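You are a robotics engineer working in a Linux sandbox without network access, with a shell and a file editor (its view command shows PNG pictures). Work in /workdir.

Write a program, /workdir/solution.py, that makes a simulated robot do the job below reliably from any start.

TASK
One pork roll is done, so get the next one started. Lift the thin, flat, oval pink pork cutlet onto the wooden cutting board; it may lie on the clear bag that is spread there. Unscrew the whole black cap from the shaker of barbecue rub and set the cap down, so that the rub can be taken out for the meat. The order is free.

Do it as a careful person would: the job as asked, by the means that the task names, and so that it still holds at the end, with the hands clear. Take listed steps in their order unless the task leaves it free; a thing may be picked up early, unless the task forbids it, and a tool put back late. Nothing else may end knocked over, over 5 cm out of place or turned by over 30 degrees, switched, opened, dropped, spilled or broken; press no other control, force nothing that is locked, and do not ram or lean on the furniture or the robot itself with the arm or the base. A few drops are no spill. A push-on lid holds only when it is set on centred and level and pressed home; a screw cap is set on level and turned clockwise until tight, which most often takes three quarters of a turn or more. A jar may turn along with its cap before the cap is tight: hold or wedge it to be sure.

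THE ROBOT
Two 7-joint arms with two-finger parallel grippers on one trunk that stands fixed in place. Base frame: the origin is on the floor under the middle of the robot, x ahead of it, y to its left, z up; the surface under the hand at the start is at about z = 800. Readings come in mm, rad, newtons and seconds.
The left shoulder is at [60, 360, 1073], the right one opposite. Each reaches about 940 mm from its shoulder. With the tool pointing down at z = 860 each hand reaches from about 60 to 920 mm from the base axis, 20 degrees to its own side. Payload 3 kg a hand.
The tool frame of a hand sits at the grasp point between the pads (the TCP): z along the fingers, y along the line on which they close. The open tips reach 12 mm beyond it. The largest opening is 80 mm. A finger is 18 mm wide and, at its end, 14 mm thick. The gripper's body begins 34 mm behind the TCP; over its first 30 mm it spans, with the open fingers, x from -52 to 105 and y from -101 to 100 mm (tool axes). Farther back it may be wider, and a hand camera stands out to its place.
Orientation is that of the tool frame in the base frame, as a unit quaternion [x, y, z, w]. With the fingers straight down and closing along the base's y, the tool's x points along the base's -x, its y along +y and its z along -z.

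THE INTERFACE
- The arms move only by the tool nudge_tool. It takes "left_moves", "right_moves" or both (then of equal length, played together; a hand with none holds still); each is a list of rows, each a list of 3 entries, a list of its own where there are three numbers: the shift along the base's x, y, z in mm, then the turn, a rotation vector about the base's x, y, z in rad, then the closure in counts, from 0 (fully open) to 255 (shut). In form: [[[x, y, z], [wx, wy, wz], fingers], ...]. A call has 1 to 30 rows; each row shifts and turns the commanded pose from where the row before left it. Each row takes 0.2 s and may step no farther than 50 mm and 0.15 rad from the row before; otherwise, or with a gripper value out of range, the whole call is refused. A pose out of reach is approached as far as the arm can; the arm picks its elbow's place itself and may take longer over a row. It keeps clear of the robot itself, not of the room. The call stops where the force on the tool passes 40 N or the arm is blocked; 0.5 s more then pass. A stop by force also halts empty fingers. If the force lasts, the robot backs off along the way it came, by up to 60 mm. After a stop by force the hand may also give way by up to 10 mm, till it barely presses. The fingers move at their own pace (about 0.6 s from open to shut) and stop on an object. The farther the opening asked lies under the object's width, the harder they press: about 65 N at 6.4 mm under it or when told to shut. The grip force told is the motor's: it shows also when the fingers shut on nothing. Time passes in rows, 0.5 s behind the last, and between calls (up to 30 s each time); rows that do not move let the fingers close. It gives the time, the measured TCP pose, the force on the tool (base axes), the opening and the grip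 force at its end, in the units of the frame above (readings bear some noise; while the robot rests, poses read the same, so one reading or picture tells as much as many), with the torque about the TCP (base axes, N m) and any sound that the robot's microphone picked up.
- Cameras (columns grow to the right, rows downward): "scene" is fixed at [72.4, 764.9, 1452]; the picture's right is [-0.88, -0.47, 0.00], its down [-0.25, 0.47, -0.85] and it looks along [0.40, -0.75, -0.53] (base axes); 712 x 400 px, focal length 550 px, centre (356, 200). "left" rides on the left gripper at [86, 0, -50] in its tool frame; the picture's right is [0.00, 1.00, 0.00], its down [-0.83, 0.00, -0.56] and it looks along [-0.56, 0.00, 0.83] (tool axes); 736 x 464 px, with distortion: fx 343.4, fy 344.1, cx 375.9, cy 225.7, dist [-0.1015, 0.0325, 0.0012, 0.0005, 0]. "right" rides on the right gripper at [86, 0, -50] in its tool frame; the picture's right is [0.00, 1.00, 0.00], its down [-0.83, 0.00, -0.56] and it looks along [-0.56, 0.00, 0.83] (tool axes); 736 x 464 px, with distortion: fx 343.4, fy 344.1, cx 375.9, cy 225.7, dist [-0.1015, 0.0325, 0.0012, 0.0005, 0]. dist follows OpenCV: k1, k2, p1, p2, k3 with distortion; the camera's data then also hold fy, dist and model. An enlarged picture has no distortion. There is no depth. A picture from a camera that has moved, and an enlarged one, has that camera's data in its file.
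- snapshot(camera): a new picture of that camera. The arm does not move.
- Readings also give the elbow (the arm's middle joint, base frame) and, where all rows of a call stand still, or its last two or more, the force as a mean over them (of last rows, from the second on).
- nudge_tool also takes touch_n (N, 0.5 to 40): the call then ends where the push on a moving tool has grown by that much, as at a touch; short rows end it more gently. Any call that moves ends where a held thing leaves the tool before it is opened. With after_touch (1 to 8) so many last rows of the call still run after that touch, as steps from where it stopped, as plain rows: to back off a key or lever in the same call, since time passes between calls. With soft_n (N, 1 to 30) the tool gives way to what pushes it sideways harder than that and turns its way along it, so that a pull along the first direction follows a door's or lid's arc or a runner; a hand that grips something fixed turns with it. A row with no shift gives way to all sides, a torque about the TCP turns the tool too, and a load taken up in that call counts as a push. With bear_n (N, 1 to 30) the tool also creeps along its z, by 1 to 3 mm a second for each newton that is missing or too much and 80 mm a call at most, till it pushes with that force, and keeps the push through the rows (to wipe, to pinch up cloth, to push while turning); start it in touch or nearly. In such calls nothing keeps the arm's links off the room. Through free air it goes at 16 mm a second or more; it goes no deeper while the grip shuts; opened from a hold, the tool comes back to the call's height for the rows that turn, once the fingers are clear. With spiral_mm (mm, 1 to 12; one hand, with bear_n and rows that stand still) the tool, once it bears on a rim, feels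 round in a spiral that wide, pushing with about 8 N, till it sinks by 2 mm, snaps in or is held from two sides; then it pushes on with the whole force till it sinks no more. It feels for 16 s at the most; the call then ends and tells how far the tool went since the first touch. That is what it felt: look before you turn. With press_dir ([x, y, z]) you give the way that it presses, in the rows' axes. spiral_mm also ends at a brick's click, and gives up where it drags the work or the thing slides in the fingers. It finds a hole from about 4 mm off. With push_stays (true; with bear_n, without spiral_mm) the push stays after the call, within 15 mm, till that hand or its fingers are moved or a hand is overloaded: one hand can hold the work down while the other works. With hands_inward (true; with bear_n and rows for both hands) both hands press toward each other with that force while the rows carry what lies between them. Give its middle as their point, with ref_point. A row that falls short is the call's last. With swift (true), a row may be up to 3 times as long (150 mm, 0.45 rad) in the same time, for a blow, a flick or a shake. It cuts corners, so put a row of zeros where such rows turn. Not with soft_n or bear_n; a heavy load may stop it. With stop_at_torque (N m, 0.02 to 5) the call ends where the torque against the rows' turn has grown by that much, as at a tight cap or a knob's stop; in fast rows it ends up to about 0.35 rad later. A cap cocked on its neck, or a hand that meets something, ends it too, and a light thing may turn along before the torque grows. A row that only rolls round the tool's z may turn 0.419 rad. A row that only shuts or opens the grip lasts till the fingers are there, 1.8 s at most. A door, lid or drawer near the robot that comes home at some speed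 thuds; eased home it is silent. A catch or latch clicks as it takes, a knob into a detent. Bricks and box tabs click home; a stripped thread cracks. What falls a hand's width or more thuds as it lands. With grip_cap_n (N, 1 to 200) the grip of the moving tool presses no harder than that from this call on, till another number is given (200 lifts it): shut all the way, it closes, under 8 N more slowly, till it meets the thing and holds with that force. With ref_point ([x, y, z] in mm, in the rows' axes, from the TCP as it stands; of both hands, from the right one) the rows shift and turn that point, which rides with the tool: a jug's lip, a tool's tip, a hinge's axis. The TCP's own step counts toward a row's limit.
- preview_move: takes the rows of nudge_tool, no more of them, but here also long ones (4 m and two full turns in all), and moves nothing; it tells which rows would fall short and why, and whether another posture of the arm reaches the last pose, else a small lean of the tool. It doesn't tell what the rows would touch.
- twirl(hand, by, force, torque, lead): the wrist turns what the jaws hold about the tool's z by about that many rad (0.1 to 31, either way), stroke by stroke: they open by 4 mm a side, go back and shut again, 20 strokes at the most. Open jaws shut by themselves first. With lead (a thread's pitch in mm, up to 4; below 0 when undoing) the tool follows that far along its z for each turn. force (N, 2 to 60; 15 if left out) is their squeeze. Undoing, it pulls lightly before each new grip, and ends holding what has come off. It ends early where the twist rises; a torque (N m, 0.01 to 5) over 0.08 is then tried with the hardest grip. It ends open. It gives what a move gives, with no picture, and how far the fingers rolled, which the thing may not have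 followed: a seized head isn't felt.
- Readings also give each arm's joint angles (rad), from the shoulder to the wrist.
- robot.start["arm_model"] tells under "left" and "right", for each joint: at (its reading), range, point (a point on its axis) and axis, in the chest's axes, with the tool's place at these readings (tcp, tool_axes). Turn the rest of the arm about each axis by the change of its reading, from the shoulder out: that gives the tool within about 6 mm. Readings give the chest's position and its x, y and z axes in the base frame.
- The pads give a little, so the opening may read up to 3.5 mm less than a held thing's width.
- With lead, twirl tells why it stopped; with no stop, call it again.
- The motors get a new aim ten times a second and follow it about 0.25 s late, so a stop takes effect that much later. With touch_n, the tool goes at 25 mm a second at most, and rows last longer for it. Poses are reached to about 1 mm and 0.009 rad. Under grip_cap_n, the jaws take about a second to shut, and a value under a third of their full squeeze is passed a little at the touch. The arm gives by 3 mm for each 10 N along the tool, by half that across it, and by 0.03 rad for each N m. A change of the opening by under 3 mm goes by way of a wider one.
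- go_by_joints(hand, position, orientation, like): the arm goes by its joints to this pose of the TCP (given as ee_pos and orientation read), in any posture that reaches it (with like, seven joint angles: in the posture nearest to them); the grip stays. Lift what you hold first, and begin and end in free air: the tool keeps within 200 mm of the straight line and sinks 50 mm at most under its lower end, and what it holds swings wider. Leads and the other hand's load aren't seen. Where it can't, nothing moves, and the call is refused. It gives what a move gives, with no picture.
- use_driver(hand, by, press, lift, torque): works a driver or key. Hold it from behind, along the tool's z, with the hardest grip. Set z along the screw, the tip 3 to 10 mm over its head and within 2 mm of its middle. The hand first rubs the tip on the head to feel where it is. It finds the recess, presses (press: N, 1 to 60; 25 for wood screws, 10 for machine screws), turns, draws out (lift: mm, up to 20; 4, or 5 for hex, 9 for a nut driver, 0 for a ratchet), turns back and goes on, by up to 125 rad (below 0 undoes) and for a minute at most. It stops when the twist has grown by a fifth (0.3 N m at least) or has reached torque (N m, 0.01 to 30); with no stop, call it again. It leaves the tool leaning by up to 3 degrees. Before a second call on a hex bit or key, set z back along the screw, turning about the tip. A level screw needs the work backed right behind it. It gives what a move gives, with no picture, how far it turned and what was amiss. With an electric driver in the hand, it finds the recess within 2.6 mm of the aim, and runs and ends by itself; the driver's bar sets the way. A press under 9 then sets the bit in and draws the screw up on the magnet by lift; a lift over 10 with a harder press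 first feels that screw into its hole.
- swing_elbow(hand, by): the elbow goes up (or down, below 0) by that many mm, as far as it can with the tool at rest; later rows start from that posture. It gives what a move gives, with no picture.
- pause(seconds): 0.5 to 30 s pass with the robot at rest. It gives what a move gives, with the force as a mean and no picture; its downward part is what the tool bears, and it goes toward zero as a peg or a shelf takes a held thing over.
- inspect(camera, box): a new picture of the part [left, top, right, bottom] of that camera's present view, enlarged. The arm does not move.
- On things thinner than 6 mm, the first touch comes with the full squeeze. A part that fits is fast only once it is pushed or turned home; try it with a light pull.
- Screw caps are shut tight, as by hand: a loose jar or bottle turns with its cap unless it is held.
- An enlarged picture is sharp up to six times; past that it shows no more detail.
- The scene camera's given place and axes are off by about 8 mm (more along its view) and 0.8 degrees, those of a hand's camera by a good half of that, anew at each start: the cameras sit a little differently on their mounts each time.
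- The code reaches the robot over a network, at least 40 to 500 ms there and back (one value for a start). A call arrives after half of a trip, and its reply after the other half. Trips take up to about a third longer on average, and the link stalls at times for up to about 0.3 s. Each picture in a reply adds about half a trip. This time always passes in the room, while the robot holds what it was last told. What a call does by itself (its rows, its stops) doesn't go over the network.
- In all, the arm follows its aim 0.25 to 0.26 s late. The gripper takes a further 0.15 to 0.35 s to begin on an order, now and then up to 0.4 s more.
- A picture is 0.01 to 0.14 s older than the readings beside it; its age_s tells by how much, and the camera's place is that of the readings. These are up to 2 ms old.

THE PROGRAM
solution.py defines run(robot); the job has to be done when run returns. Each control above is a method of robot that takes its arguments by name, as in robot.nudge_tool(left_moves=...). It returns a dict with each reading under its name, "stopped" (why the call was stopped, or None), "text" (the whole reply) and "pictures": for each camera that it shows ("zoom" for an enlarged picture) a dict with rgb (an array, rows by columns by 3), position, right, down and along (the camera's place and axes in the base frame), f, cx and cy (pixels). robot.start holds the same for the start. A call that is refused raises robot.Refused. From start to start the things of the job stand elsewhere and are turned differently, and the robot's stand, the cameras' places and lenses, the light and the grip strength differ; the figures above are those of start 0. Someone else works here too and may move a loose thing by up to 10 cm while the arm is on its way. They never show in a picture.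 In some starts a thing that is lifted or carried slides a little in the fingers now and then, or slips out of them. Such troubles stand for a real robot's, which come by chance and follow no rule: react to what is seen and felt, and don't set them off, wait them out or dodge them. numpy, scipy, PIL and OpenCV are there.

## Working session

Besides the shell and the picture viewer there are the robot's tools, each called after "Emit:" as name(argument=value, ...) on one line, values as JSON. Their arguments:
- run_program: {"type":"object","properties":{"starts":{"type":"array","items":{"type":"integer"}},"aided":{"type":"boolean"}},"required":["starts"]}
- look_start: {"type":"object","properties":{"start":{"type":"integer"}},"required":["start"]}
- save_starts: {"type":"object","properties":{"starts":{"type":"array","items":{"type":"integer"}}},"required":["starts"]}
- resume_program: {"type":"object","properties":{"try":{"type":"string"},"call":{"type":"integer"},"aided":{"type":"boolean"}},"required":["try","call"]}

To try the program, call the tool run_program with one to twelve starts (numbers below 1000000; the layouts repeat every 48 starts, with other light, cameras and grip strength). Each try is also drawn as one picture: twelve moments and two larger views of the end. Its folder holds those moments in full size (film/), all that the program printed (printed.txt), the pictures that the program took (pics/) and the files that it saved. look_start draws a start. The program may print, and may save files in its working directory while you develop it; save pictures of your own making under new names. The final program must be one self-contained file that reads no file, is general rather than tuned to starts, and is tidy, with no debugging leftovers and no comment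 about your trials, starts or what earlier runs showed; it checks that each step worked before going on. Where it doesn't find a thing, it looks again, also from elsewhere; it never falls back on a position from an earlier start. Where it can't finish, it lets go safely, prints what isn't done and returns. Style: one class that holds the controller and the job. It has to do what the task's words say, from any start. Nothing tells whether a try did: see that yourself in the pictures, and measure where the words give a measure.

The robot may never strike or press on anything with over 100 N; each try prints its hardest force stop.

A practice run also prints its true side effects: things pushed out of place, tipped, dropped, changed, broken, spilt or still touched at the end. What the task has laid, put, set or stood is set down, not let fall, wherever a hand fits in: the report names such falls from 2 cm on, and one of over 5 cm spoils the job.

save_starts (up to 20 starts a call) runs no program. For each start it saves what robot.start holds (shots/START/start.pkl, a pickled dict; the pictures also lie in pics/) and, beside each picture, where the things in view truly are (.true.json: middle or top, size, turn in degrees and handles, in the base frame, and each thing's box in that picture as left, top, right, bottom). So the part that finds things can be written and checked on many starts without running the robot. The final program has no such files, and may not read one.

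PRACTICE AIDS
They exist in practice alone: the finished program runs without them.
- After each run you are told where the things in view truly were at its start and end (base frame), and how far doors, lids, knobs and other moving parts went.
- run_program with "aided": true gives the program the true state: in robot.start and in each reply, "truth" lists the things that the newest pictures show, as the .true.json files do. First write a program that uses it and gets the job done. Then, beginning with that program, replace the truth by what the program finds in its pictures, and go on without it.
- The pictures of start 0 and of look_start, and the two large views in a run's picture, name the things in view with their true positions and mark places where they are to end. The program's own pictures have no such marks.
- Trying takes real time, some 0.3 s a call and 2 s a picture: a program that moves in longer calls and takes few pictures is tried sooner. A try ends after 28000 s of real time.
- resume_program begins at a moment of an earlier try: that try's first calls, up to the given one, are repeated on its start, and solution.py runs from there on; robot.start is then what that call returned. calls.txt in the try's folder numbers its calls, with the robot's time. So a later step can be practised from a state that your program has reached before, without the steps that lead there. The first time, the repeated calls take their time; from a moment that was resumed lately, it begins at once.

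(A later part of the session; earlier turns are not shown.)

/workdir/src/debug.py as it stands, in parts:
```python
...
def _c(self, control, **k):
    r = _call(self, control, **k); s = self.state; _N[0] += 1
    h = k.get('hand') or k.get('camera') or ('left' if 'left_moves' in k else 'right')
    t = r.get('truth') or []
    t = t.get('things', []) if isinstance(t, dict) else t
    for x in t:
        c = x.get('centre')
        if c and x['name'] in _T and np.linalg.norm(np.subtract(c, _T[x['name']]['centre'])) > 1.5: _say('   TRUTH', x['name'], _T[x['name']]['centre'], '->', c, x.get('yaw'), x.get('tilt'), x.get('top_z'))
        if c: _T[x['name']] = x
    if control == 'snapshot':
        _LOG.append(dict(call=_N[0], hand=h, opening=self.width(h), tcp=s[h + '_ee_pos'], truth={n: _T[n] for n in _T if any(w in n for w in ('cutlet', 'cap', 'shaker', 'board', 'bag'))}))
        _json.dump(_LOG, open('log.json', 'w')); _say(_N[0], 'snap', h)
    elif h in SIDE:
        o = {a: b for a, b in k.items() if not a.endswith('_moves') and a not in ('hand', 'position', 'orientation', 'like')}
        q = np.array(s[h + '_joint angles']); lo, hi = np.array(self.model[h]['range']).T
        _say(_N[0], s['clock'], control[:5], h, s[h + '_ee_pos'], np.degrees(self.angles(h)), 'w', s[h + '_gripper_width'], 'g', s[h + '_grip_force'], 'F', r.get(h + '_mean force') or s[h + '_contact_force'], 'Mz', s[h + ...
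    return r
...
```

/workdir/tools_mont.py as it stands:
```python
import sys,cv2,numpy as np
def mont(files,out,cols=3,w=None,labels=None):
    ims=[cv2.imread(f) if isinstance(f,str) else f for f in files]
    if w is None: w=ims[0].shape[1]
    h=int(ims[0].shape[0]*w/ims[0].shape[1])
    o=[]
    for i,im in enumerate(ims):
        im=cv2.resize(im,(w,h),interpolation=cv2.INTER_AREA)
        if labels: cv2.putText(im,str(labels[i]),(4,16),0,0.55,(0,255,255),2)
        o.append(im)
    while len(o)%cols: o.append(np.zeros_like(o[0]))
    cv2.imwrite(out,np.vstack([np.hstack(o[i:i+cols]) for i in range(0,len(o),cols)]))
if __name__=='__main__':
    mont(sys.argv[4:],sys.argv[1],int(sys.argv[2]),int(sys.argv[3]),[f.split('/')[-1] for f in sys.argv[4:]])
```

```bash
cd /workdir && cat runs/014_start5/trace.txt | cut -c1-200
```

```text
1 2.0 nudge right [400.3, -200.7, 1249.8] [ 0.  21.6] w 80.1 g 0.0 F [0.3, 0.7, 0.7] Mz 0.0 mg 1.12  
2 3.6 nudge left [400.2, 200.8, 1250.7] [ 0.3 21.5] w 79.9 g 0.0 F [-0.5, -0.5, 0.6] Mz 0.0 mg 1.12  
3 snap left
4 snap right
5 6.6 nudge left [401.1, 429.1, 1248.7] [-0.5 22.3] w 79.9 g 0.1 F [-1.2, -0.4, 0.3] Mz -0.01 mg 1.07  
6 8.4 nudge right [400.2, 31.2, 1251.4] [-0.1 21.9] w 80.1 g 0.0 F [0.2, 0.1, 0.1] Mz -0.01 mg 1.27  
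7 snap left
8 snap right
9 10.5 nudge right [579.7, -1.9, 1249.5] [ 0.4 14.2] w 80.1 g 0.1 F [-0.3, 0.3, 0.2] Mz -0.05 mg 0.73  
10 12.9 nudge left [598.8, 450.1, 1251.2] [ 0.  14.3] w 79.9 g 0.1 F [-0.7, 1.1, -0.1] Mz -0.02 mg 1.26  
11 snap left
12 snap right
   find_board -> {'score': 0.59, 'middle': [836.0, 288.0], 'yaw': -0.03}
   find_shaker -> [352.0, -16.0]
   find_cutlet -> {'score': 1.0, 'place': [399.3, 199.1], 'axis': 1.59}
> plan_carry
< plan_carry ['left', [680.0, 316.0], 4.73, 886.0]
13 21.5 nudge right [399.6, -519.5, 1220.5] [-0.1  0.1] w 80.1 g 0.1 F [-0.4, 0.9, 0.3] Mz -0.04 mg 0.8  
14 25.4 nudge left [399.7, 199.7, 1048.4] [-88.5  -0.2] w 79.9 g 0.1 F [-0.6, 0.1, 0.2] Mz -0.03 mg 0.4  
15 snap left
   find_shaker -> [348.0, -16.0]
> pinch
16 26.9 nudge left [399.1, 200.6, 999.7] [-88.5  -0.2] w 79.9 g 0.1 F [-0.8, -0.4, 0.1] Mz 0.0 mg 0.32  
17 snap left
   find_cutlet -> {'score': 1.0, 'place': [397.5, 203.6], 'axis': 1.57}
18 28.2 nudge left [397.5, 203.1, 936.4] [-88.5  -0.1] w 79.9 g 0.0 F [-0.1, 0.7, -0.5] Mz 0.02 mg 0.25  
19 snap left
   find_cutlet -> {'score': 1.0, 'place': [397.6, 204.5], 'axis': 1.57}
20 29.9 nudge left [397.6, 203.7, 840.7] [-88.5  -0.2] w 54.9 g 0.0 F [0.2, 0.8, -0.4] Mz 0.02 mg 0.22  
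21 31.9 nudge left [398.0, 203.8, 819.9] [-88.5  -0.1] w 54.9 g 0.0 F [0.2, -0.7, 2.4] Mz 0.01 mg 0.23 {'touch_n': 3} ose now lies on the row's line, as far along as the tool got
22 33.1 nudge left [399.4, 202.5, 816.3] [-88.5  -0. ] w 55.1 g 0.5 F [-1.26, 0.41, 18.39] Mz -0.01 mg 0.24 {'bear_n': 30} 
   TRUTH pounded pork cutlet [399.0, 204.0, 804.0] -> [402.0, 203.0, 805.0] None None 813.0
23 38.7 nudge left [400.6, 202.3, 815.2] [-88.8  -0.2] w 0.6 g 53.0 F [-1.34, 0.01, 30.2] Mz 0.01 mg 0.24 {'bear_n': 30, 'grip_cap_n': 25} 
   TRUTH pounded pork cutlet [402.0, 203.0, 805.0] -> [397.0, 206.0, 859.0] None None 868.0
24 41.0 nudge left [395.1, 206.0, 874.0] [-88.7   0.1] w 0.5 g 53.2 F [-0.4, 0.0, -1.4] Mz 0.02 mg 0.21  
> holds_cutlet
25 snap left
< holds_cutlet True
< pinch True
> carry
   TRUTH pounded pork cutlet [396.0, 207.0, 859.0] -> [396.0, 206.0, 870.0] None None 879.0
26 42.0 nudge left [393.9, 205.9, 885.6] [-88.7   0.1] w 0.5 g 53.3 F [-0.2, 1.1, -0.4] Mz 0.0 mg 0.21  
   TRUTH pounded pork cutlet [396.0, 206.0, 870.0] -> [682.0, 316.0, 870.0] None None 879.0
   TRUTH pickle slice [946.0, 301.0, 845.0] -> [949.0, 301.0, 837.0] 88.0 0 None
   TRUTH pickle slice [949.0, 301.0, 837.0] -> [952.0, 338.0, 837.0] -88.0 0 None
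   TRUTH pickle slice [952.0, 338.0, 837.0] -> [951.0, 302.0, 828.0] -98.0 0 None
   TRUTH pickle slice [951.0, 302.0, 828.0] -> [951.0, 339.0, 845.0] 80.0 0 None
   TRUTH pickle slice [951.0, 339.0, 845.0] -> [954.0, 338.0, 828.0] 87.0 0 None
   TRUTH pickle slice [954.0, 338.0, 828.0] -> [973.0, 299.0, 845.0] -97.0 0 None
   TRUTH pickle slice [973.0, 299.0, 845.0] -> [977.0, 335.0, 845.0] 85.0 0 None
27 45.2 nudge left [680.3, 316.0, 886.0] [-88.7   0.1] w 0.5 g 52.8 F [-0.5, 0.0, -0.7] Mz -0.01 mg 1.1  
   TRUTH pounded pork cutlet [682.0, 316.0, 870.0] -> [682.0, 317.0, 826.0] None None 835.0
   TRUTH pickle slice [977.0, 335.0, 845.0] -> [946.0, 301.0, 845.0] -90.0 0 None
   TRUTH pickle slice [946.0, 301.0, 845.0] -> [951.0, 302.0, 828.0] -98.0 0 None
   TRUTH pickle slice [951.0, 302.0, 828.0] -> [949.0, 301.0, 837.0] 88.0 0 None
   TRUTH pickle slice [949.0, 301.0, 837.0] -> [952.0, 338.0, 837.0] -88.0 0 None
   TRUTH pickle slice [952.0, 338.0, 837.0] -> [951.0, 339.0, 845.0] 80.0 0 None
   TRUTH pickle slice [951.0, 339.0, 845.0] -> [954.0, 338.0, 828.0] 87.0 0 None
   TRUTH pickle slice [954.0, 338.0, 828.0] -> [973.0, 299.0, 845.0] -97.0 0 None
   TRUTH pickle slice [973.0, 299.0, 845.0] -> [977.0, 335.0, 845.0] 85.0 0 None
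28 48.0 nudge left [680.3, 316.6, 840.8] [-88.7   0.1] w 0.5 g 53.0 F [0.5, 0.2, 0.2] Mz -0.02 mg 1.1 {'touch_n': 4} 
< carry None
   TRUTH pounded pork cutlet [682.0, 317.0, 826.0] -> [682.0, 317.0, 824.0] None None 830.0
   TRUTH pickle slice [977.0, 335.0, 845.0] -> [946.0, 301.0, 845.0] -90.0 0 None
   TRUTH pickle slice [946.0, 301.0, 845.0] -> [951.0, 302.0, 828.0] -98.0 0 None
   TRUTH pickle slice [951.0, 302.0, 828.0] -> [949.0, 301.0, 837.0] 88.0 0 None
   TRUTH pickle slice [949.0, 301.0, 837.0] -> [952.0, 338.0, 837.0] -88.0 0 None
   TRUTH pickle slice [952.0, 338.0, 837.0] -> [951.0, 339.0, 845.0] 80.0 0 None
   TRUTH pickle slice [951.0, 339.0, 845.0] -> [954.0, 338.0, 828.0] 87.0 0 None
   TRUTH pickle slice [954.0, 338.0, 828.0] -> [973.0, 299.0, 845.0] -97.0 0 None
   TRUTH pickle slice [973.0, 299.0, 845.0] -> [977.0, 335.0, 845.0] 85.0 0 None
29 49.4 nudge left [680.4, 316.6, 840.1] [-88.7   0.1] w 54.8 g 0.0 F [0.14, 0.07, 0.56] Mz 0.01 mg 1.1  
   TRUTH pickle slice [977.0, 335.0, 845.0] -> [946.0, 301.0, 845.0] -90.0 0 None
   TRUTH pickle slice [946.0, 301.0, 845.0] -> [951.0, 339.0, 845.0] 80.0 0 None
   TRUTH pickle slice [951.0, 339.0, 845.0] -> [949.0, 301.0, 837.0] 88.0 0 None
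   TRUTH pickle slice [949.0, 301.0, 837.0] -> [952.0, 338.0, 837.0] -88.0 0 None
   TRUTH pickle slice [952.0, 338.0, 837.0] -> [951.0, 302.0, 828.0] -98.0 0 None
   TRUTH pickle slice [951.0, 302.0, 828.0] -> [954.0, 338.0, 828.0] 87.0 0 None
   TRUTH pickle slice [954.0, 338.0, 828.0] -> [973.0, 299.0, 845.0] -97.0 0 None
30 51.0 nudge left [680.3, 316.0, 1050.3] [-88.7   0.2] w 54.8 g 0.0 F [0.0, -0.2, 0.0] Mz 0.02 mg 1.23  
   TRUTH pickle slice [973.0, 299.0, 845.0] -> [946.0, 301.0, 845.0] -90.0 0 None
   TRUTH pickle slice [946.0, 301.0, 845.0] -> [951.0, 339.0, 845.0] 80.0 0 None
   TRUTH pickle slice [951.0, 339.0, 845.0] -> [949.0, 301.0, 837.0] 88.0 0 None
   TRUTH pickle slice [949.0, 301.0, 837.0] -> [952.0, 338.0, 837.0] -88.0 0 None
   TRUTH pickle slice [952.0, 338.0, 837.0] -> [951.0, 302.0, 828.0] -98.0 0 None
   TRUTH pickle slice [951.0, 302.0, 828.0] -> [954.0, 338.0, 828.0] 87.0 0 None
   TRUTH pickle slice [954.0, 338.0, 828.0] -> [973.0, 299.0, 845.0] -97.0 0 None
31 52.3 nudge left [681.1, 316.2, 1050.3] [-88.7   0.2] w 79.7 g 0.0 F [-0.13, 0.06, 0.3] Mz 0.0 mg 1.23  
   TRUTH pickle slice [973.0, 299.0, 845.0] -> [946.0, 301.0, 845.0] -90.0 0 None
   TRUTH pickle slice [946.0, 301.0, 845.0] -> [951.0, 339.0, 845.0] 80.0 0 None
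   TRUTH pickle slice [951.0, 339.0, 845.0] -> [949.0, 301.0, 837.0] 88.0 0 None
   TRUTH pickle slice [949.0, 301.0, 837.0] -> [952.0, 338.0, 837.0] -88.0 0 None
   TRUTH pickle slice [952.0, 338.0, 837.0] -> [951.0, 302.0, 828.0] -98.0 0 None
   TRUTH pickle slice [951.0, 302.0, 828.0] -> [954.0, 338.0, 828.0] 87.0 0 None
   TRUTH pickle slice [954.0, 338.0, 828.0] -> [973.0, 299.0, 845.0] -97.0 0 None
32 snap left
   find_cutlet -> {'score': 0.97, 'place': [680.9, 317.2], 'axis': 1.52}
33 55.8 nudge left [399.9, 201.7, 1249.3] [ 0.2 21.6] w 79.7 g 0.0 F [0.6, 0.3, -0.7] Mz 0.02 mg 1.12  
34 58.0 nudge right [398.3, -200.0, 1250.2] [ 0.1 21.6] w 80.1 g 0.1 F [0.2, -1.1, 0.0] Mz 0.0 mg 1.12  
35 snap left
36 snap right
37 61.1 nudge left [399.4, 429.2, 1249.7] [-0.1 21.6] w 79.7 g 0.0 F [-0.2, 0.1, 0.0] Mz -0.03 mg 1.06  
38 63.6 nudge right [400.8, 30.1, 1251.3] [ 0.  21.8] w 80.1 g 0.1 F [-0.9, 0.1, -1.3] Mz -0.02 mg 1.27  
39 snap left
40 snap right
   find_shaker -> [352.0, -16.0]
> plan_hold
< plan_hold ['left', 1.22, [0.09, -0.07, -0.01, 2.54, 1.29, 1.64, 0.65]]
> hold_shaker
41 70.6 nudge right [399.5, -518.6, 1219.1] [0.2 0.2] w 80.1 g 0.0 F [0.5, -0.9, 0.1] Mz 0.02 mg 0.8  
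42 74.0 go_by left [404.7, 127.2, 1050.3] [70.2 82.8] w 79.7 g 0.0 F [-0.1, 0.1, -0.2] Mz -0.02 mg 0.49  
43 77.0 nudge right [351.1, -16.3, 1049.3] [-20.3  -0.3] w 80.1 g 0.1 F [1.0, -0.1, -0.2] Mz -0.01 mg 0.62  
44 snap right
   fit_cap -> [347.0, -10.8]
45 83.7 nudge right [351.1, -16.5, 1050.0] [-200.    0.] w 80.1 g 0.1 F [-0.2, -0.8, -0.4] Mz -0.01 mg 0.62  
46 snap right
   fit_cap -> [352.2, -10.8]
47 87.2 nudge right [352.4, -17.0, 1050.0] [69.8 -0.1] w 80.1 g 0.0 F [0.2, 0.3, 0.0] Mz 0.02 mg 0.62  
48 snap right
   fit_cap -> [349.8, -13.2]
49 88.6 nudge left [373.6, 57.9, 967.7] [69.9 83.5] w 79.7 g 0.1 F [-1.0, -0.4, 0.8] Mz -0.01 mg 0.46  
50 snap right
   fit_cap -> [349.8, -13.5]
51 90.4 nudge left [368.1, 34.0, 881.9] [69.8 82.9] w 79.7 g 0.1 F [1.3, -0.4, -0.3] Mz 0.0 mg 0.55  
52 snap right
   fit_cap -> [349.5, -13.2]
53 92.2 nudge left [365.5, 34.3, 859.5] [69.7 83. ] w 79.7 g 0.1 F [0.5, 0.2, 0.1] Mz -0.02 mg 0.57 {'touch_n': 6} 
54 snap right
   fit_cap -> [349.8, -13.2]
55 94.9 nudge left [351.0, -8.0, 858.5] [70.2 82.9] w 79.7 g 0.0 F [-0.2, -0.2, 0.7] Mz -0.01 mg 0.58 {'touch_n': 6} 
56 snap right
   fit_cap -> [350.2, -13.0]
57 97.0 nudge left [351.3, -7.8, 858.5] [70.3 82.8] w 53.4 g 52.9 F [0.0, -0.01, -0.13] Mz 0.0 mg 0.58 {'grip_cap_n': 200} 
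58 snap right
   fit_cap -> [350.0, -12.8]
< hold_shaker [349.9, -10.2]
> plan_set_down
< plan_set_down [[399.1, -193.8], 1.22]
> unscrew
59 99.0 nudge right [350.2, -9.5, 982.4] [38.4  0. ] w 80.1 g 0.1 F [0.3, 0.6, -0.9] Mz 0.01 mg 0.54  
60 101.6 nudge right [349.4, -10.2, 935.8] [38.5 -0.1] w 80.1 g 0.0 F [-0.2, -0.7, -0.7] Mz 0.0 mg 0.5 {'touch_n': 8} 
61 103.3 nudge right [349.8, -10.7, 935.6] [38.5 -0.1] w 55.1 g 52.5 F [0.44, -0.22, 0.23] Mz 0.01 mg 0.5 {'grip_cap_n': 200} 
   TRUTH shaker flap [355.0, -15.0, 947.0] -> [356.0, -8.0, 948.0] None None None
62 104.7 nudge right [349.9, -10.5, 936.3] [-258.1   -0. ] w 55.1 g 52.7 F [0.5, -1.3, 2.6] Mz 0.01 mg 0.5  
63 106.1 nudge right [349.9, -10.6, 937.3] [-258.4   -0. ] w 55.1 g 53.2 F [0.69, -0.53, -3.44] Mz 0.06 mg 0.5  
64 107.0 nudge right [350.0, -10.5, 936.1] [-258.4   -0.1] w 55.1 g 52.4 F [-1.3, -1.0, 2.5] Mz 0.06 mg 0.5  
65 108.2 nudge right [349.6, -10.6, 935.2] [-258.4   -0.1] w 69.9 g 0.2 F [-0.14, -0.39, 1.05] Mz 0.05 mg 0.5  
66 109.6 nudge right [349.5, -10.0, 936.4] [38.3 -0.3] w 69.9 g 0.1 F [0.1, 0.0, 0.3] Mz 0.0 mg 0.5  
67 111.3 nudge right [350.0, -10.6, 935.3] [38.6 -0.1] w 54.1 g 52.7 F [0.28, -0.25, 0.19] Mz 0.0 mg 0.5 {'grip_cap_n': 200} 
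   TRUTH shaker flap [356.0, -8.0, 948.0] -> [351.0, -4.0, 949.0] None None None
68 113.0 nudge right [350.0, -10.3, 936.1] [-258.3   -0. ] w 54.1 g 52.6 F [-1.1, -1.0, -0.2] Mz 0.0 mg 0.51  
   TRUTH black sifter cap [350.0, -11.0, 926.0] -> [350.0, -11.0, 928.0] 101.0 0 None
69 114.4 nudge right [349.7, -10.7, 937.5] [-258.4    0.1] w 54.1 g 52.6 F [0.59, -0.24, -5.02] Mz -0.05 mg 0.51  
   TRUTH black sifter cap [350.0, -11.0, 928.0] -> [350.0, -10.0, 926.0] 101.0 0 None
70 115.2 nudge right [350.0, -10.3, 936.2] [-258.4   -0. ] w 54.1 g 52.7 F [-0.1, -1.0, 0.8] Mz 0.0 mg 0.51  
71 116.2 nudge right [350.0, -10.3, 936.2] [-258.4   -0. ] w 70.4 g 0.0 F [0.1, -0.16, 0.32] Mz -0.01 mg 0.51  
72 117.7 nudge right [349.8, -10.7, 935.9] [38.3 -0.1] w 70.4 g 0.2 F [0.2, 0.1, 1.3] Mz 0.01 mg 0.5  
73 119.2 nudge right [349.8, -10.7, 935.9] [38.5  0. ] w 53.8 g 53.2 F [0.31, -0.26, 0.09] Mz -0.01 mg 0.5 {'grip_cap_n': 200} 
   TRUTH shaker flap [351.0, -4.0, 949.0] -> [344.0, -7.0, 950.0] None None None
74 120.6 nudge right [350.1, -10.8, 936.8] [-258.2   -0.1] w 53.8 g 52.5 F [-0.6, -0.6, 1.1] Mz -0.02 mg 0.51  
75 122.0 nudge right [350.6, -10.5, 937.9] [-258.3    0. ] w 53.8 g 52.7 F [-0.34, -0.24, -3.97] Mz 0.01 mg 0.51  
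76 122.9 nudge right [350.2, -10.3, 936.6] [-258.3   -0.1] w 53.8 g 52.5 F [-0.4, -0.6, -0.3] Mz 0.06 mg 0.51  
77 123.9 nudge right [350.3, -10.4, 936.7] [-258.3   -0.1] w 69.7 g 0.1 F [-0.76, -0.07, -0.19] Mz 0.0 mg 0.51  
78 125.3 nudge right [349.7, -10.0, 936.6] [38.1  0.3] w 69.7 g 0.0 F [-0.2, -0.3, 0.4] Mz 0.02 mg 0.51  
79 127.0 nudge right [350.0, -10.2, 936.6] [38.4  0.3] w 54.1 g 52.9 F [0.33, -0.31, 0.36] Mz -0.02 mg 0.51 {'grip_cap_n': 200} 
   TRUTH shaker flap [344.0, -7.0, 950.0] -> [344.0, -14.0, 950.0] None None None
80 128.5 nudge right [349.8, -10.2, 937.4] [-258.2    0.2] w 54.1 g 52.3 F [-0.1, -1.0, 3.4] Mz -0.09 mg 0.51  
81 129.9 nudge right [349.7, -10.5, 938.3] [-258.4    0.1] w 54.1 g 52.7 F [0.05, -0.62, -3.47] Mz 0.05 mg 0.51  
82 130.8 nudge right [349.7, -10.3, 937.4] [-258.4    0.1] w 54.1 g 53.1 F [-0.8, -0.6, 1.0] Mz 0.06 mg 0.51  
83 131.8 nudge right [349.9, -10.4, 936.8] [-258.4    0.2] w 70.4 g 0.0 F [-0.25, -0.27, 0.29] Mz 0.01 mg 0.51  
84 133.2 nudge right [350.1, -10.7, 936.6] [38.2  0.1] w 70.4 g 0.1 F [-0.9, 0.0, -0.4] Mz 0.0 mg 0.5  
85 134.9 nudge right [350.0, -10.6, 936.6] [38.4  0. ] w 54.4 g 52.8 F [-0.02, 0.04, 0.07] Mz 0.02 mg 0.5 {'grip_cap_n': 200} 
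   TRUTH shaker flap [344.0, -14.0, 950.0] -> [351.0, -17.0, 950.0] None None None
86 136.4 nudge right [350.2, -10.2, 936.8] [-258.2    0.2] w 54.4 g 52.4 F [0.0, 0.0, 1.4] Mz -0.01 mg 0.51  
   TRUTH black sifter cap [350.0, -11.0, 928.0] -> [350.0, -11.0, 931.0] -70.0 0 None
   TRUTH shaker flap [351.0, -17.0, 950.0] -> [351.0, -17.0, 953.0] None None None
87 137.8 nudge right [350.4, -10.4, 940.1] [-258.6    0.2] w 54.4 g 52.5 F [-0.18, 0.12, -0.05] Mz 0.0 mg 0.51  
   TRUTH black sifter cap [350.0, -11.0, 931.0] -> [349.0, -11.0, 955.0] -70.0 0 None
   TRUTH shaker flap [351.0, -17.0, 953.0] -> [349.0, -18.0, 978.0] None None None
88 139.4 nudge right [348.9, -11.3, 964.5] [-258.6    0.2] w 54.4 g 52.8 F [-0.1, -0.1, 0.1] Mz 0.02 mg 0.52 {'touch_n': 6} 
< unscrew None
> set_cap_down
   TRUTH black sifter cap [349.0, -11.0, 955.0] -> [349.0, -11.0, 976.0] -70.0 0 None
   TRUTH shaker flap [349.0, -18.0, 978.0] -> [349.0, -18.0, 998.0] None None None
89 140.3 nudge right [349.3, -11.1, 984.9] [-258.6    0.1] w 54.4 g 52.6 F [0.8, -0.2, -0.2] Mz -0.03 mg 0.54  
   TRUTH black sifter cap [349.0, -11.0, 976.0] -> [400.0, -192.0, 977.0] -101.0 0 None
   TRUTH shaker flap [349.0, -18.0, 998.0] -> [397.0, -198.0, 999.0] None None None
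90 142.5 nudge right [400.0, -192.1, 985.8] [70.  -0.1] w 54.4 g 52.7 F [0.2, 0.0, -0.3] Mz 0.02 mg 0.32  
   TRUTH black sifter cap [400.0, -192.0, 977.0] -> [399.0, -194.0, 834.0] -101.0 0 None
   TRUTH shaker flap [397.0, -198.0, 999.0] -> [396.0, -200.0, 856.0] None None None
91 144.3 nudge right [398.9, -193.9, 843.0] [70.2 -0.1] w 54.4 g 52.0 F [0.2, -0.2, 0.0] Mz -0.02 mg 0.24  
   TRUTH black sifter cap [399.0, -194.0, 834.0] -> [398.0, -195.0, 811.0] -101.0 0 None
   TRUTH shaker flap [396.0, -200.0, 856.0] -> [395.0, -201.0, 834.0] None None None
92 146.5 nudge right [398.3, -195.0, 820.5] [70.2 -0.1] w 54.4 g 52.9 F [0.5, -0.6, -0.5] Mz 0.01 mg 0.25 {'touch_n': 3} ose now lies on the row's line, as far along as the tool got
93 147.7 nudge right [398.4, -195.0, 820.4] [70.2 -0.1] w 79.7 g 0.1 F [-0.04, -0.05, 0.4] Mz 0.03 mg 0.25  
94 149.6 nudge right [397.5, -195.0, 1051.1] [70.2 -0.1] w 79.7 g 0.0 F [-0.1, 0.4, 0.4] Mz 0.01 mg 0.4  
95 snap right
   fit_cap -> None
> let_go
96 150.7 nudge right [397.7, -194.7, 1050.9] [70.2 -0.1] w 79.7 g 0.1 F [0.07, 0.17, 0.14] Mz 0.03 mg 0.4  
97 153.3 nudge right [399.8, -519.9, 1219.5] [-0.1  0.1] w 79.7 g 0.2 F [0.2, -1.0, 0.9] Mz 0.0 mg 0.79  
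> release_shaker
98 154.5 nudge left [351.0, -7.8, 858.7] [70.3 82.8] w 79.8 g 0.0 F [0.19, -0.42, -0.2] Mz -0.03 mg 0.58  
99 155.9 nudge left [365.2, 34.7, 867.0] [70.3 82.8] w 79.8 g 0.0 F [-0.9, -0.9, 0.2] Mz 0.01 mg 0.55  
100 158.0 nudge left [390.4, 100.5, 1049.7] [70.2 82.7] w 79.8 g 0.0 F [-0.3, -0.1, 1.1] Mz -0.02 mg 0.46  
101 161.0 go_by left [400.0, 520.3, 1220.4] [0.1 0. ] w 79.8 g 0.1 F [-0.3, -0.7, -0.1] Mz 0.01 mg 0.8  
< release_shaker None
< let_go None
```

View /workdir/runs/014_start5/film.png

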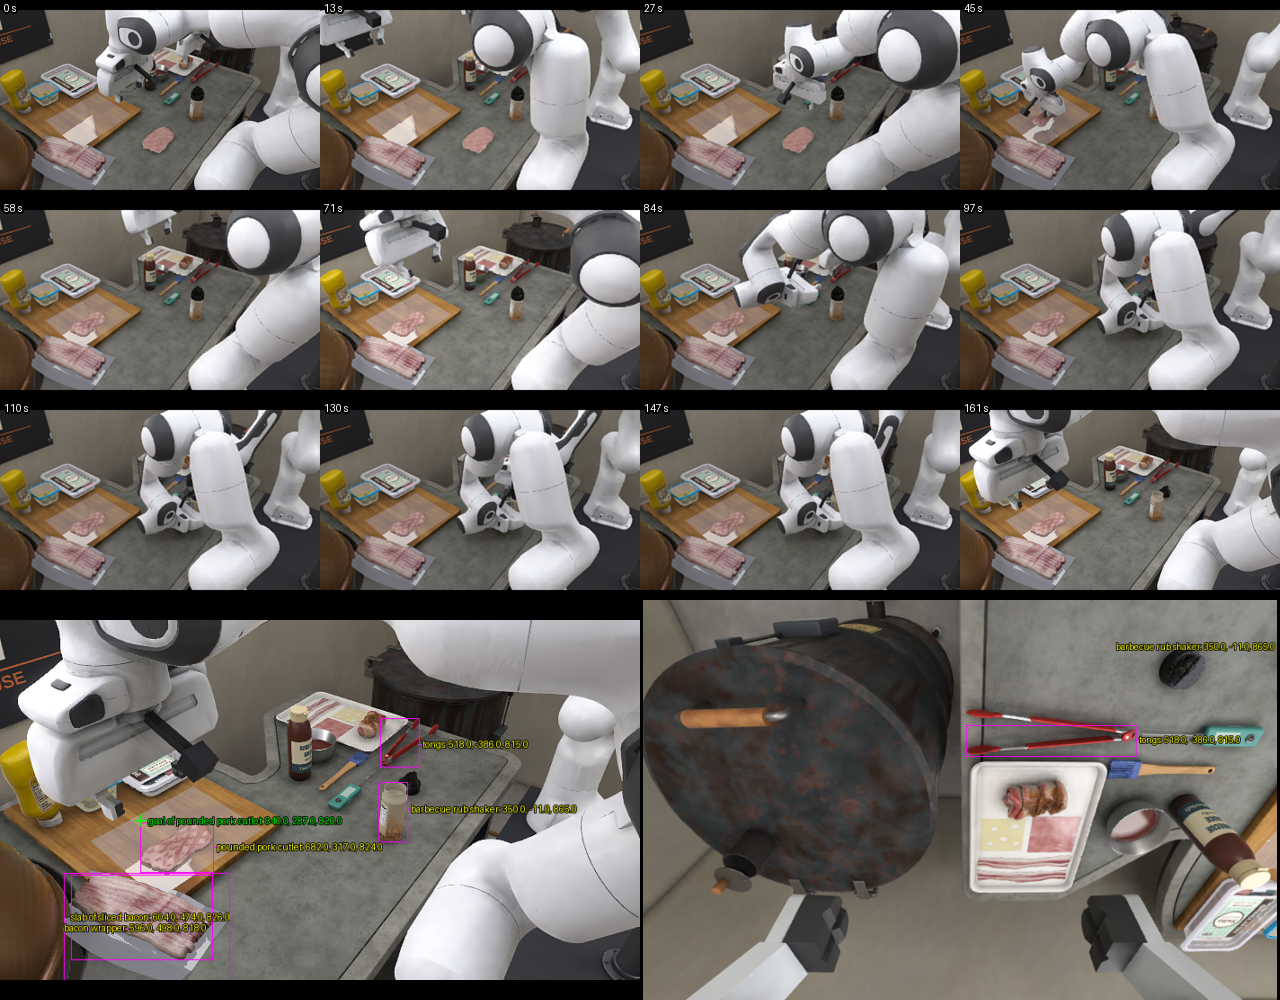

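```bash
cd /workdir && sed -i "s/        if c and x\['name'\] in _T and/        if c and 'pickle' not in x['name'] and 'flap' not in x['name'] and x['name'] in _T and/" src/debug.py && ls runs/014_start5/pics/*.png | tr '\n' ' ' && python3 tools_mont.py v/a.png 3 640 runs/014_start5/pics/{017,019,025,032,044,048,054,058,095}*.png
```

```text
runs/014_start5/pics/000_left.png runs/014_start5/pics/000_right.png runs/014_start5/pics/000_scene.png runs/014_start5/pics/003_left.png runs/014_start5/pics/004_right.png runs/014_start5/pics/008_left.png runs/014_start5/pics/009_right.png runs/014_start5/pics/013_left.png runs/014_start5/pics/014_right.png runs/014_start5/pics/018_left.png runs/014_start5/pics/021_left.png runs/014_start5/pics/023_left.png runs/014_start5/pics/031_left.png runs/014_start5/pics/040_left.png runs/014_start5/pics/044_left.png runs/014_start5/pics/045_right.png runs/014_start5/pics/049_left.png runs/014_start5/pics/050_right.png runs/014_start5/pics/056_right.png runs/014_start5/pics/059_right.png runs/014_start5/pics/061_right.png runs/014_start5/pics/063_right.png runs/014_start5/pics/066_right.png runs/014_start5/pics/068_right.png runs/014_start5/pics/070_right.png runs/014_start5/pics/073_right.png runs/014_start5/pics/117_right.png [ WARN:0@0.016] global loadsave.cpp:275 findDecoder imread_('runs/014_start5/pics/017*.png'): can't open/read file: check file path/integrity
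[ WARN:0@0.016] global loadsave.cpp:275 findDecoder imread_('runs/014_start5/pics/019*.png'): can't open/read file: check file path/integrity
[ WARN:0@0.016] global loadsave.cpp:275 findDecoder imread_('runs/014_start5/pics/025*.png'): can't open/read file: check file path/integrity
[ WARN:0@0.016] global loadsave.cpp:275 findDecoder imread_('runs/014_start5/pics/032*.png'): can't open/read file: check file path/integrity
[ WARN:0@0.032] global loadsave.cpp:275 findDecoder imread_('runs/014_start5/pics/048*.png'): can't open/read file: check file path/integrity
[ WARN:0@0.032] global loadsave.cpp:275 findDecoder imread_('runs/014_start5/pics/054*.png'): can't open/read file: check file path/integrity
[ WARN:0@0.032] global loadsave.cpp:275 findDecoder imread_('runs/014_start5/pics/058*.png'): can't open/read file: check file path/integrity
[ WARN:0@0.032] global loadsave.cpp:275 findDecoder imread_('runs/014_start5/pics/095*.png'): can't open/read file: check file path/integrity
Traceback (most recent call last):
  File "/workdir/tools_mont.py", line 14, in <module>
    mont(sys.argv[4:],sys.argv[1],int(sys.argv[2]),int(sys.argv[3]),[f.split('/')[-1] for f in sys.argv[4:]])
    ~~~~^^^^^^^^^^^^^^^^^^^^^^^^^^^^^^^^^^^^^^^^^^^^^^^^^^^^^^^^^^^^^^^^^^^^^^^^^^^^^^^^^^^^^^^^^^^^^^^^^^^^^
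  File "/workdir/tools_mont.py", line 5, in mont
    h=int(ims[0].shape[0]*w/ims[0].shape[1])
          ^^^^^^^^^^^^
AttributeError: 'NoneType' object has no attribute 'shape'
```

View /workdir/v/a.png

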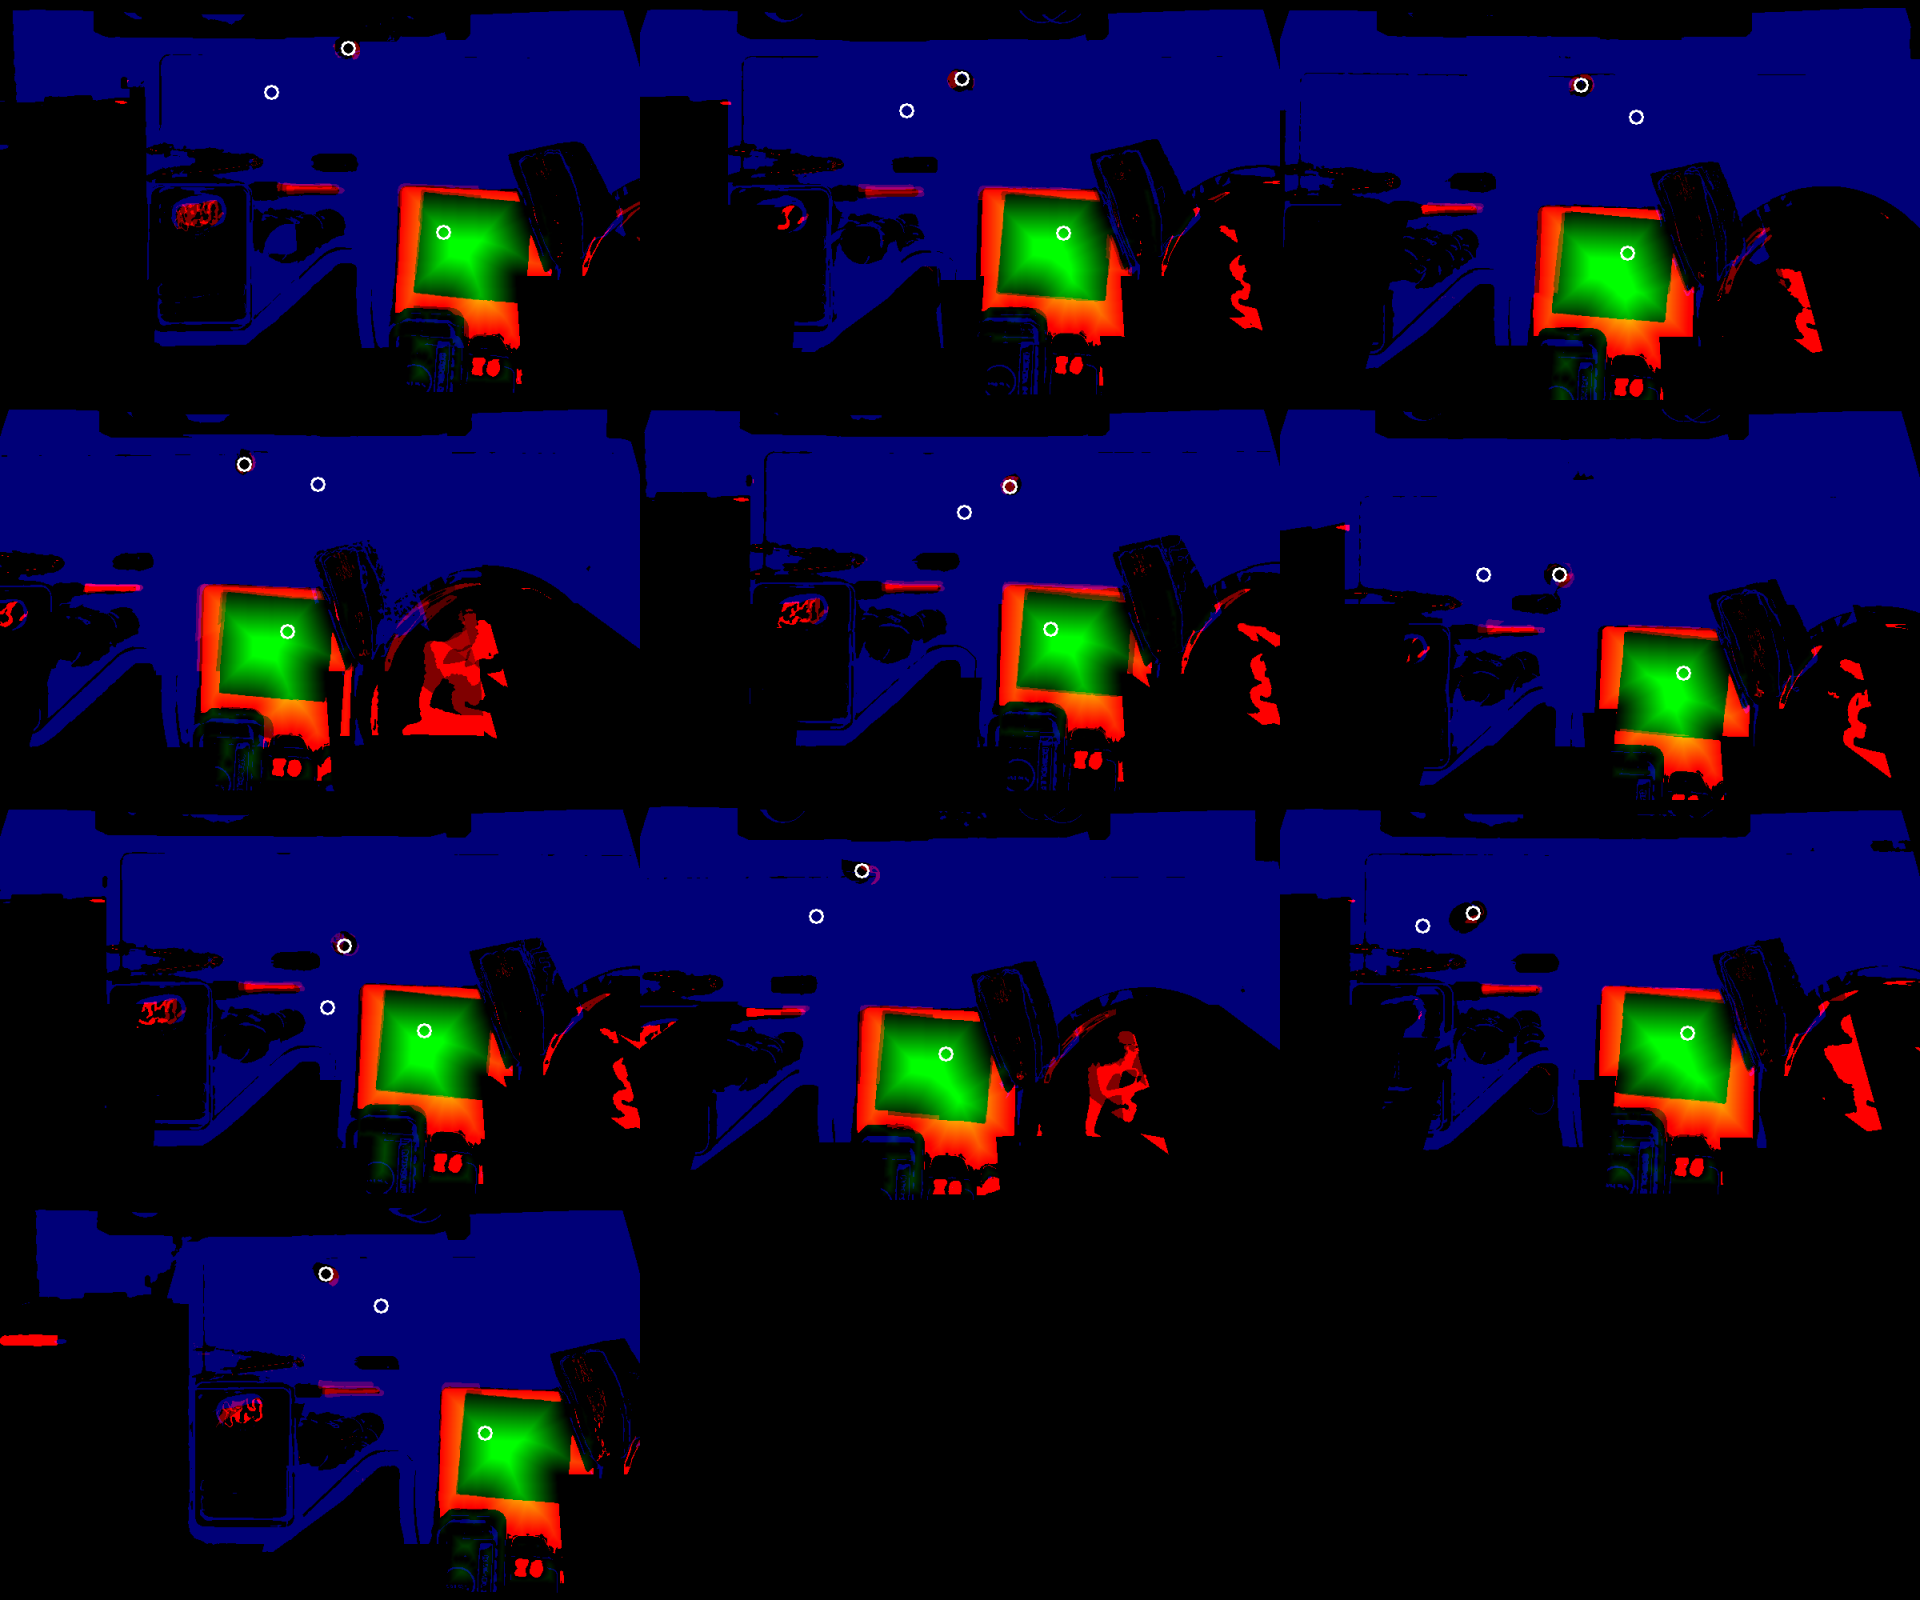

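```bash
cd /workdir && python3 tools_mont.py v/a.png 3 560 runs/014_start5/pics/{021,023,031,040,061,070,073,117}*.png runs/014_start5/pics/013*.png
```

```text
(no output)
```

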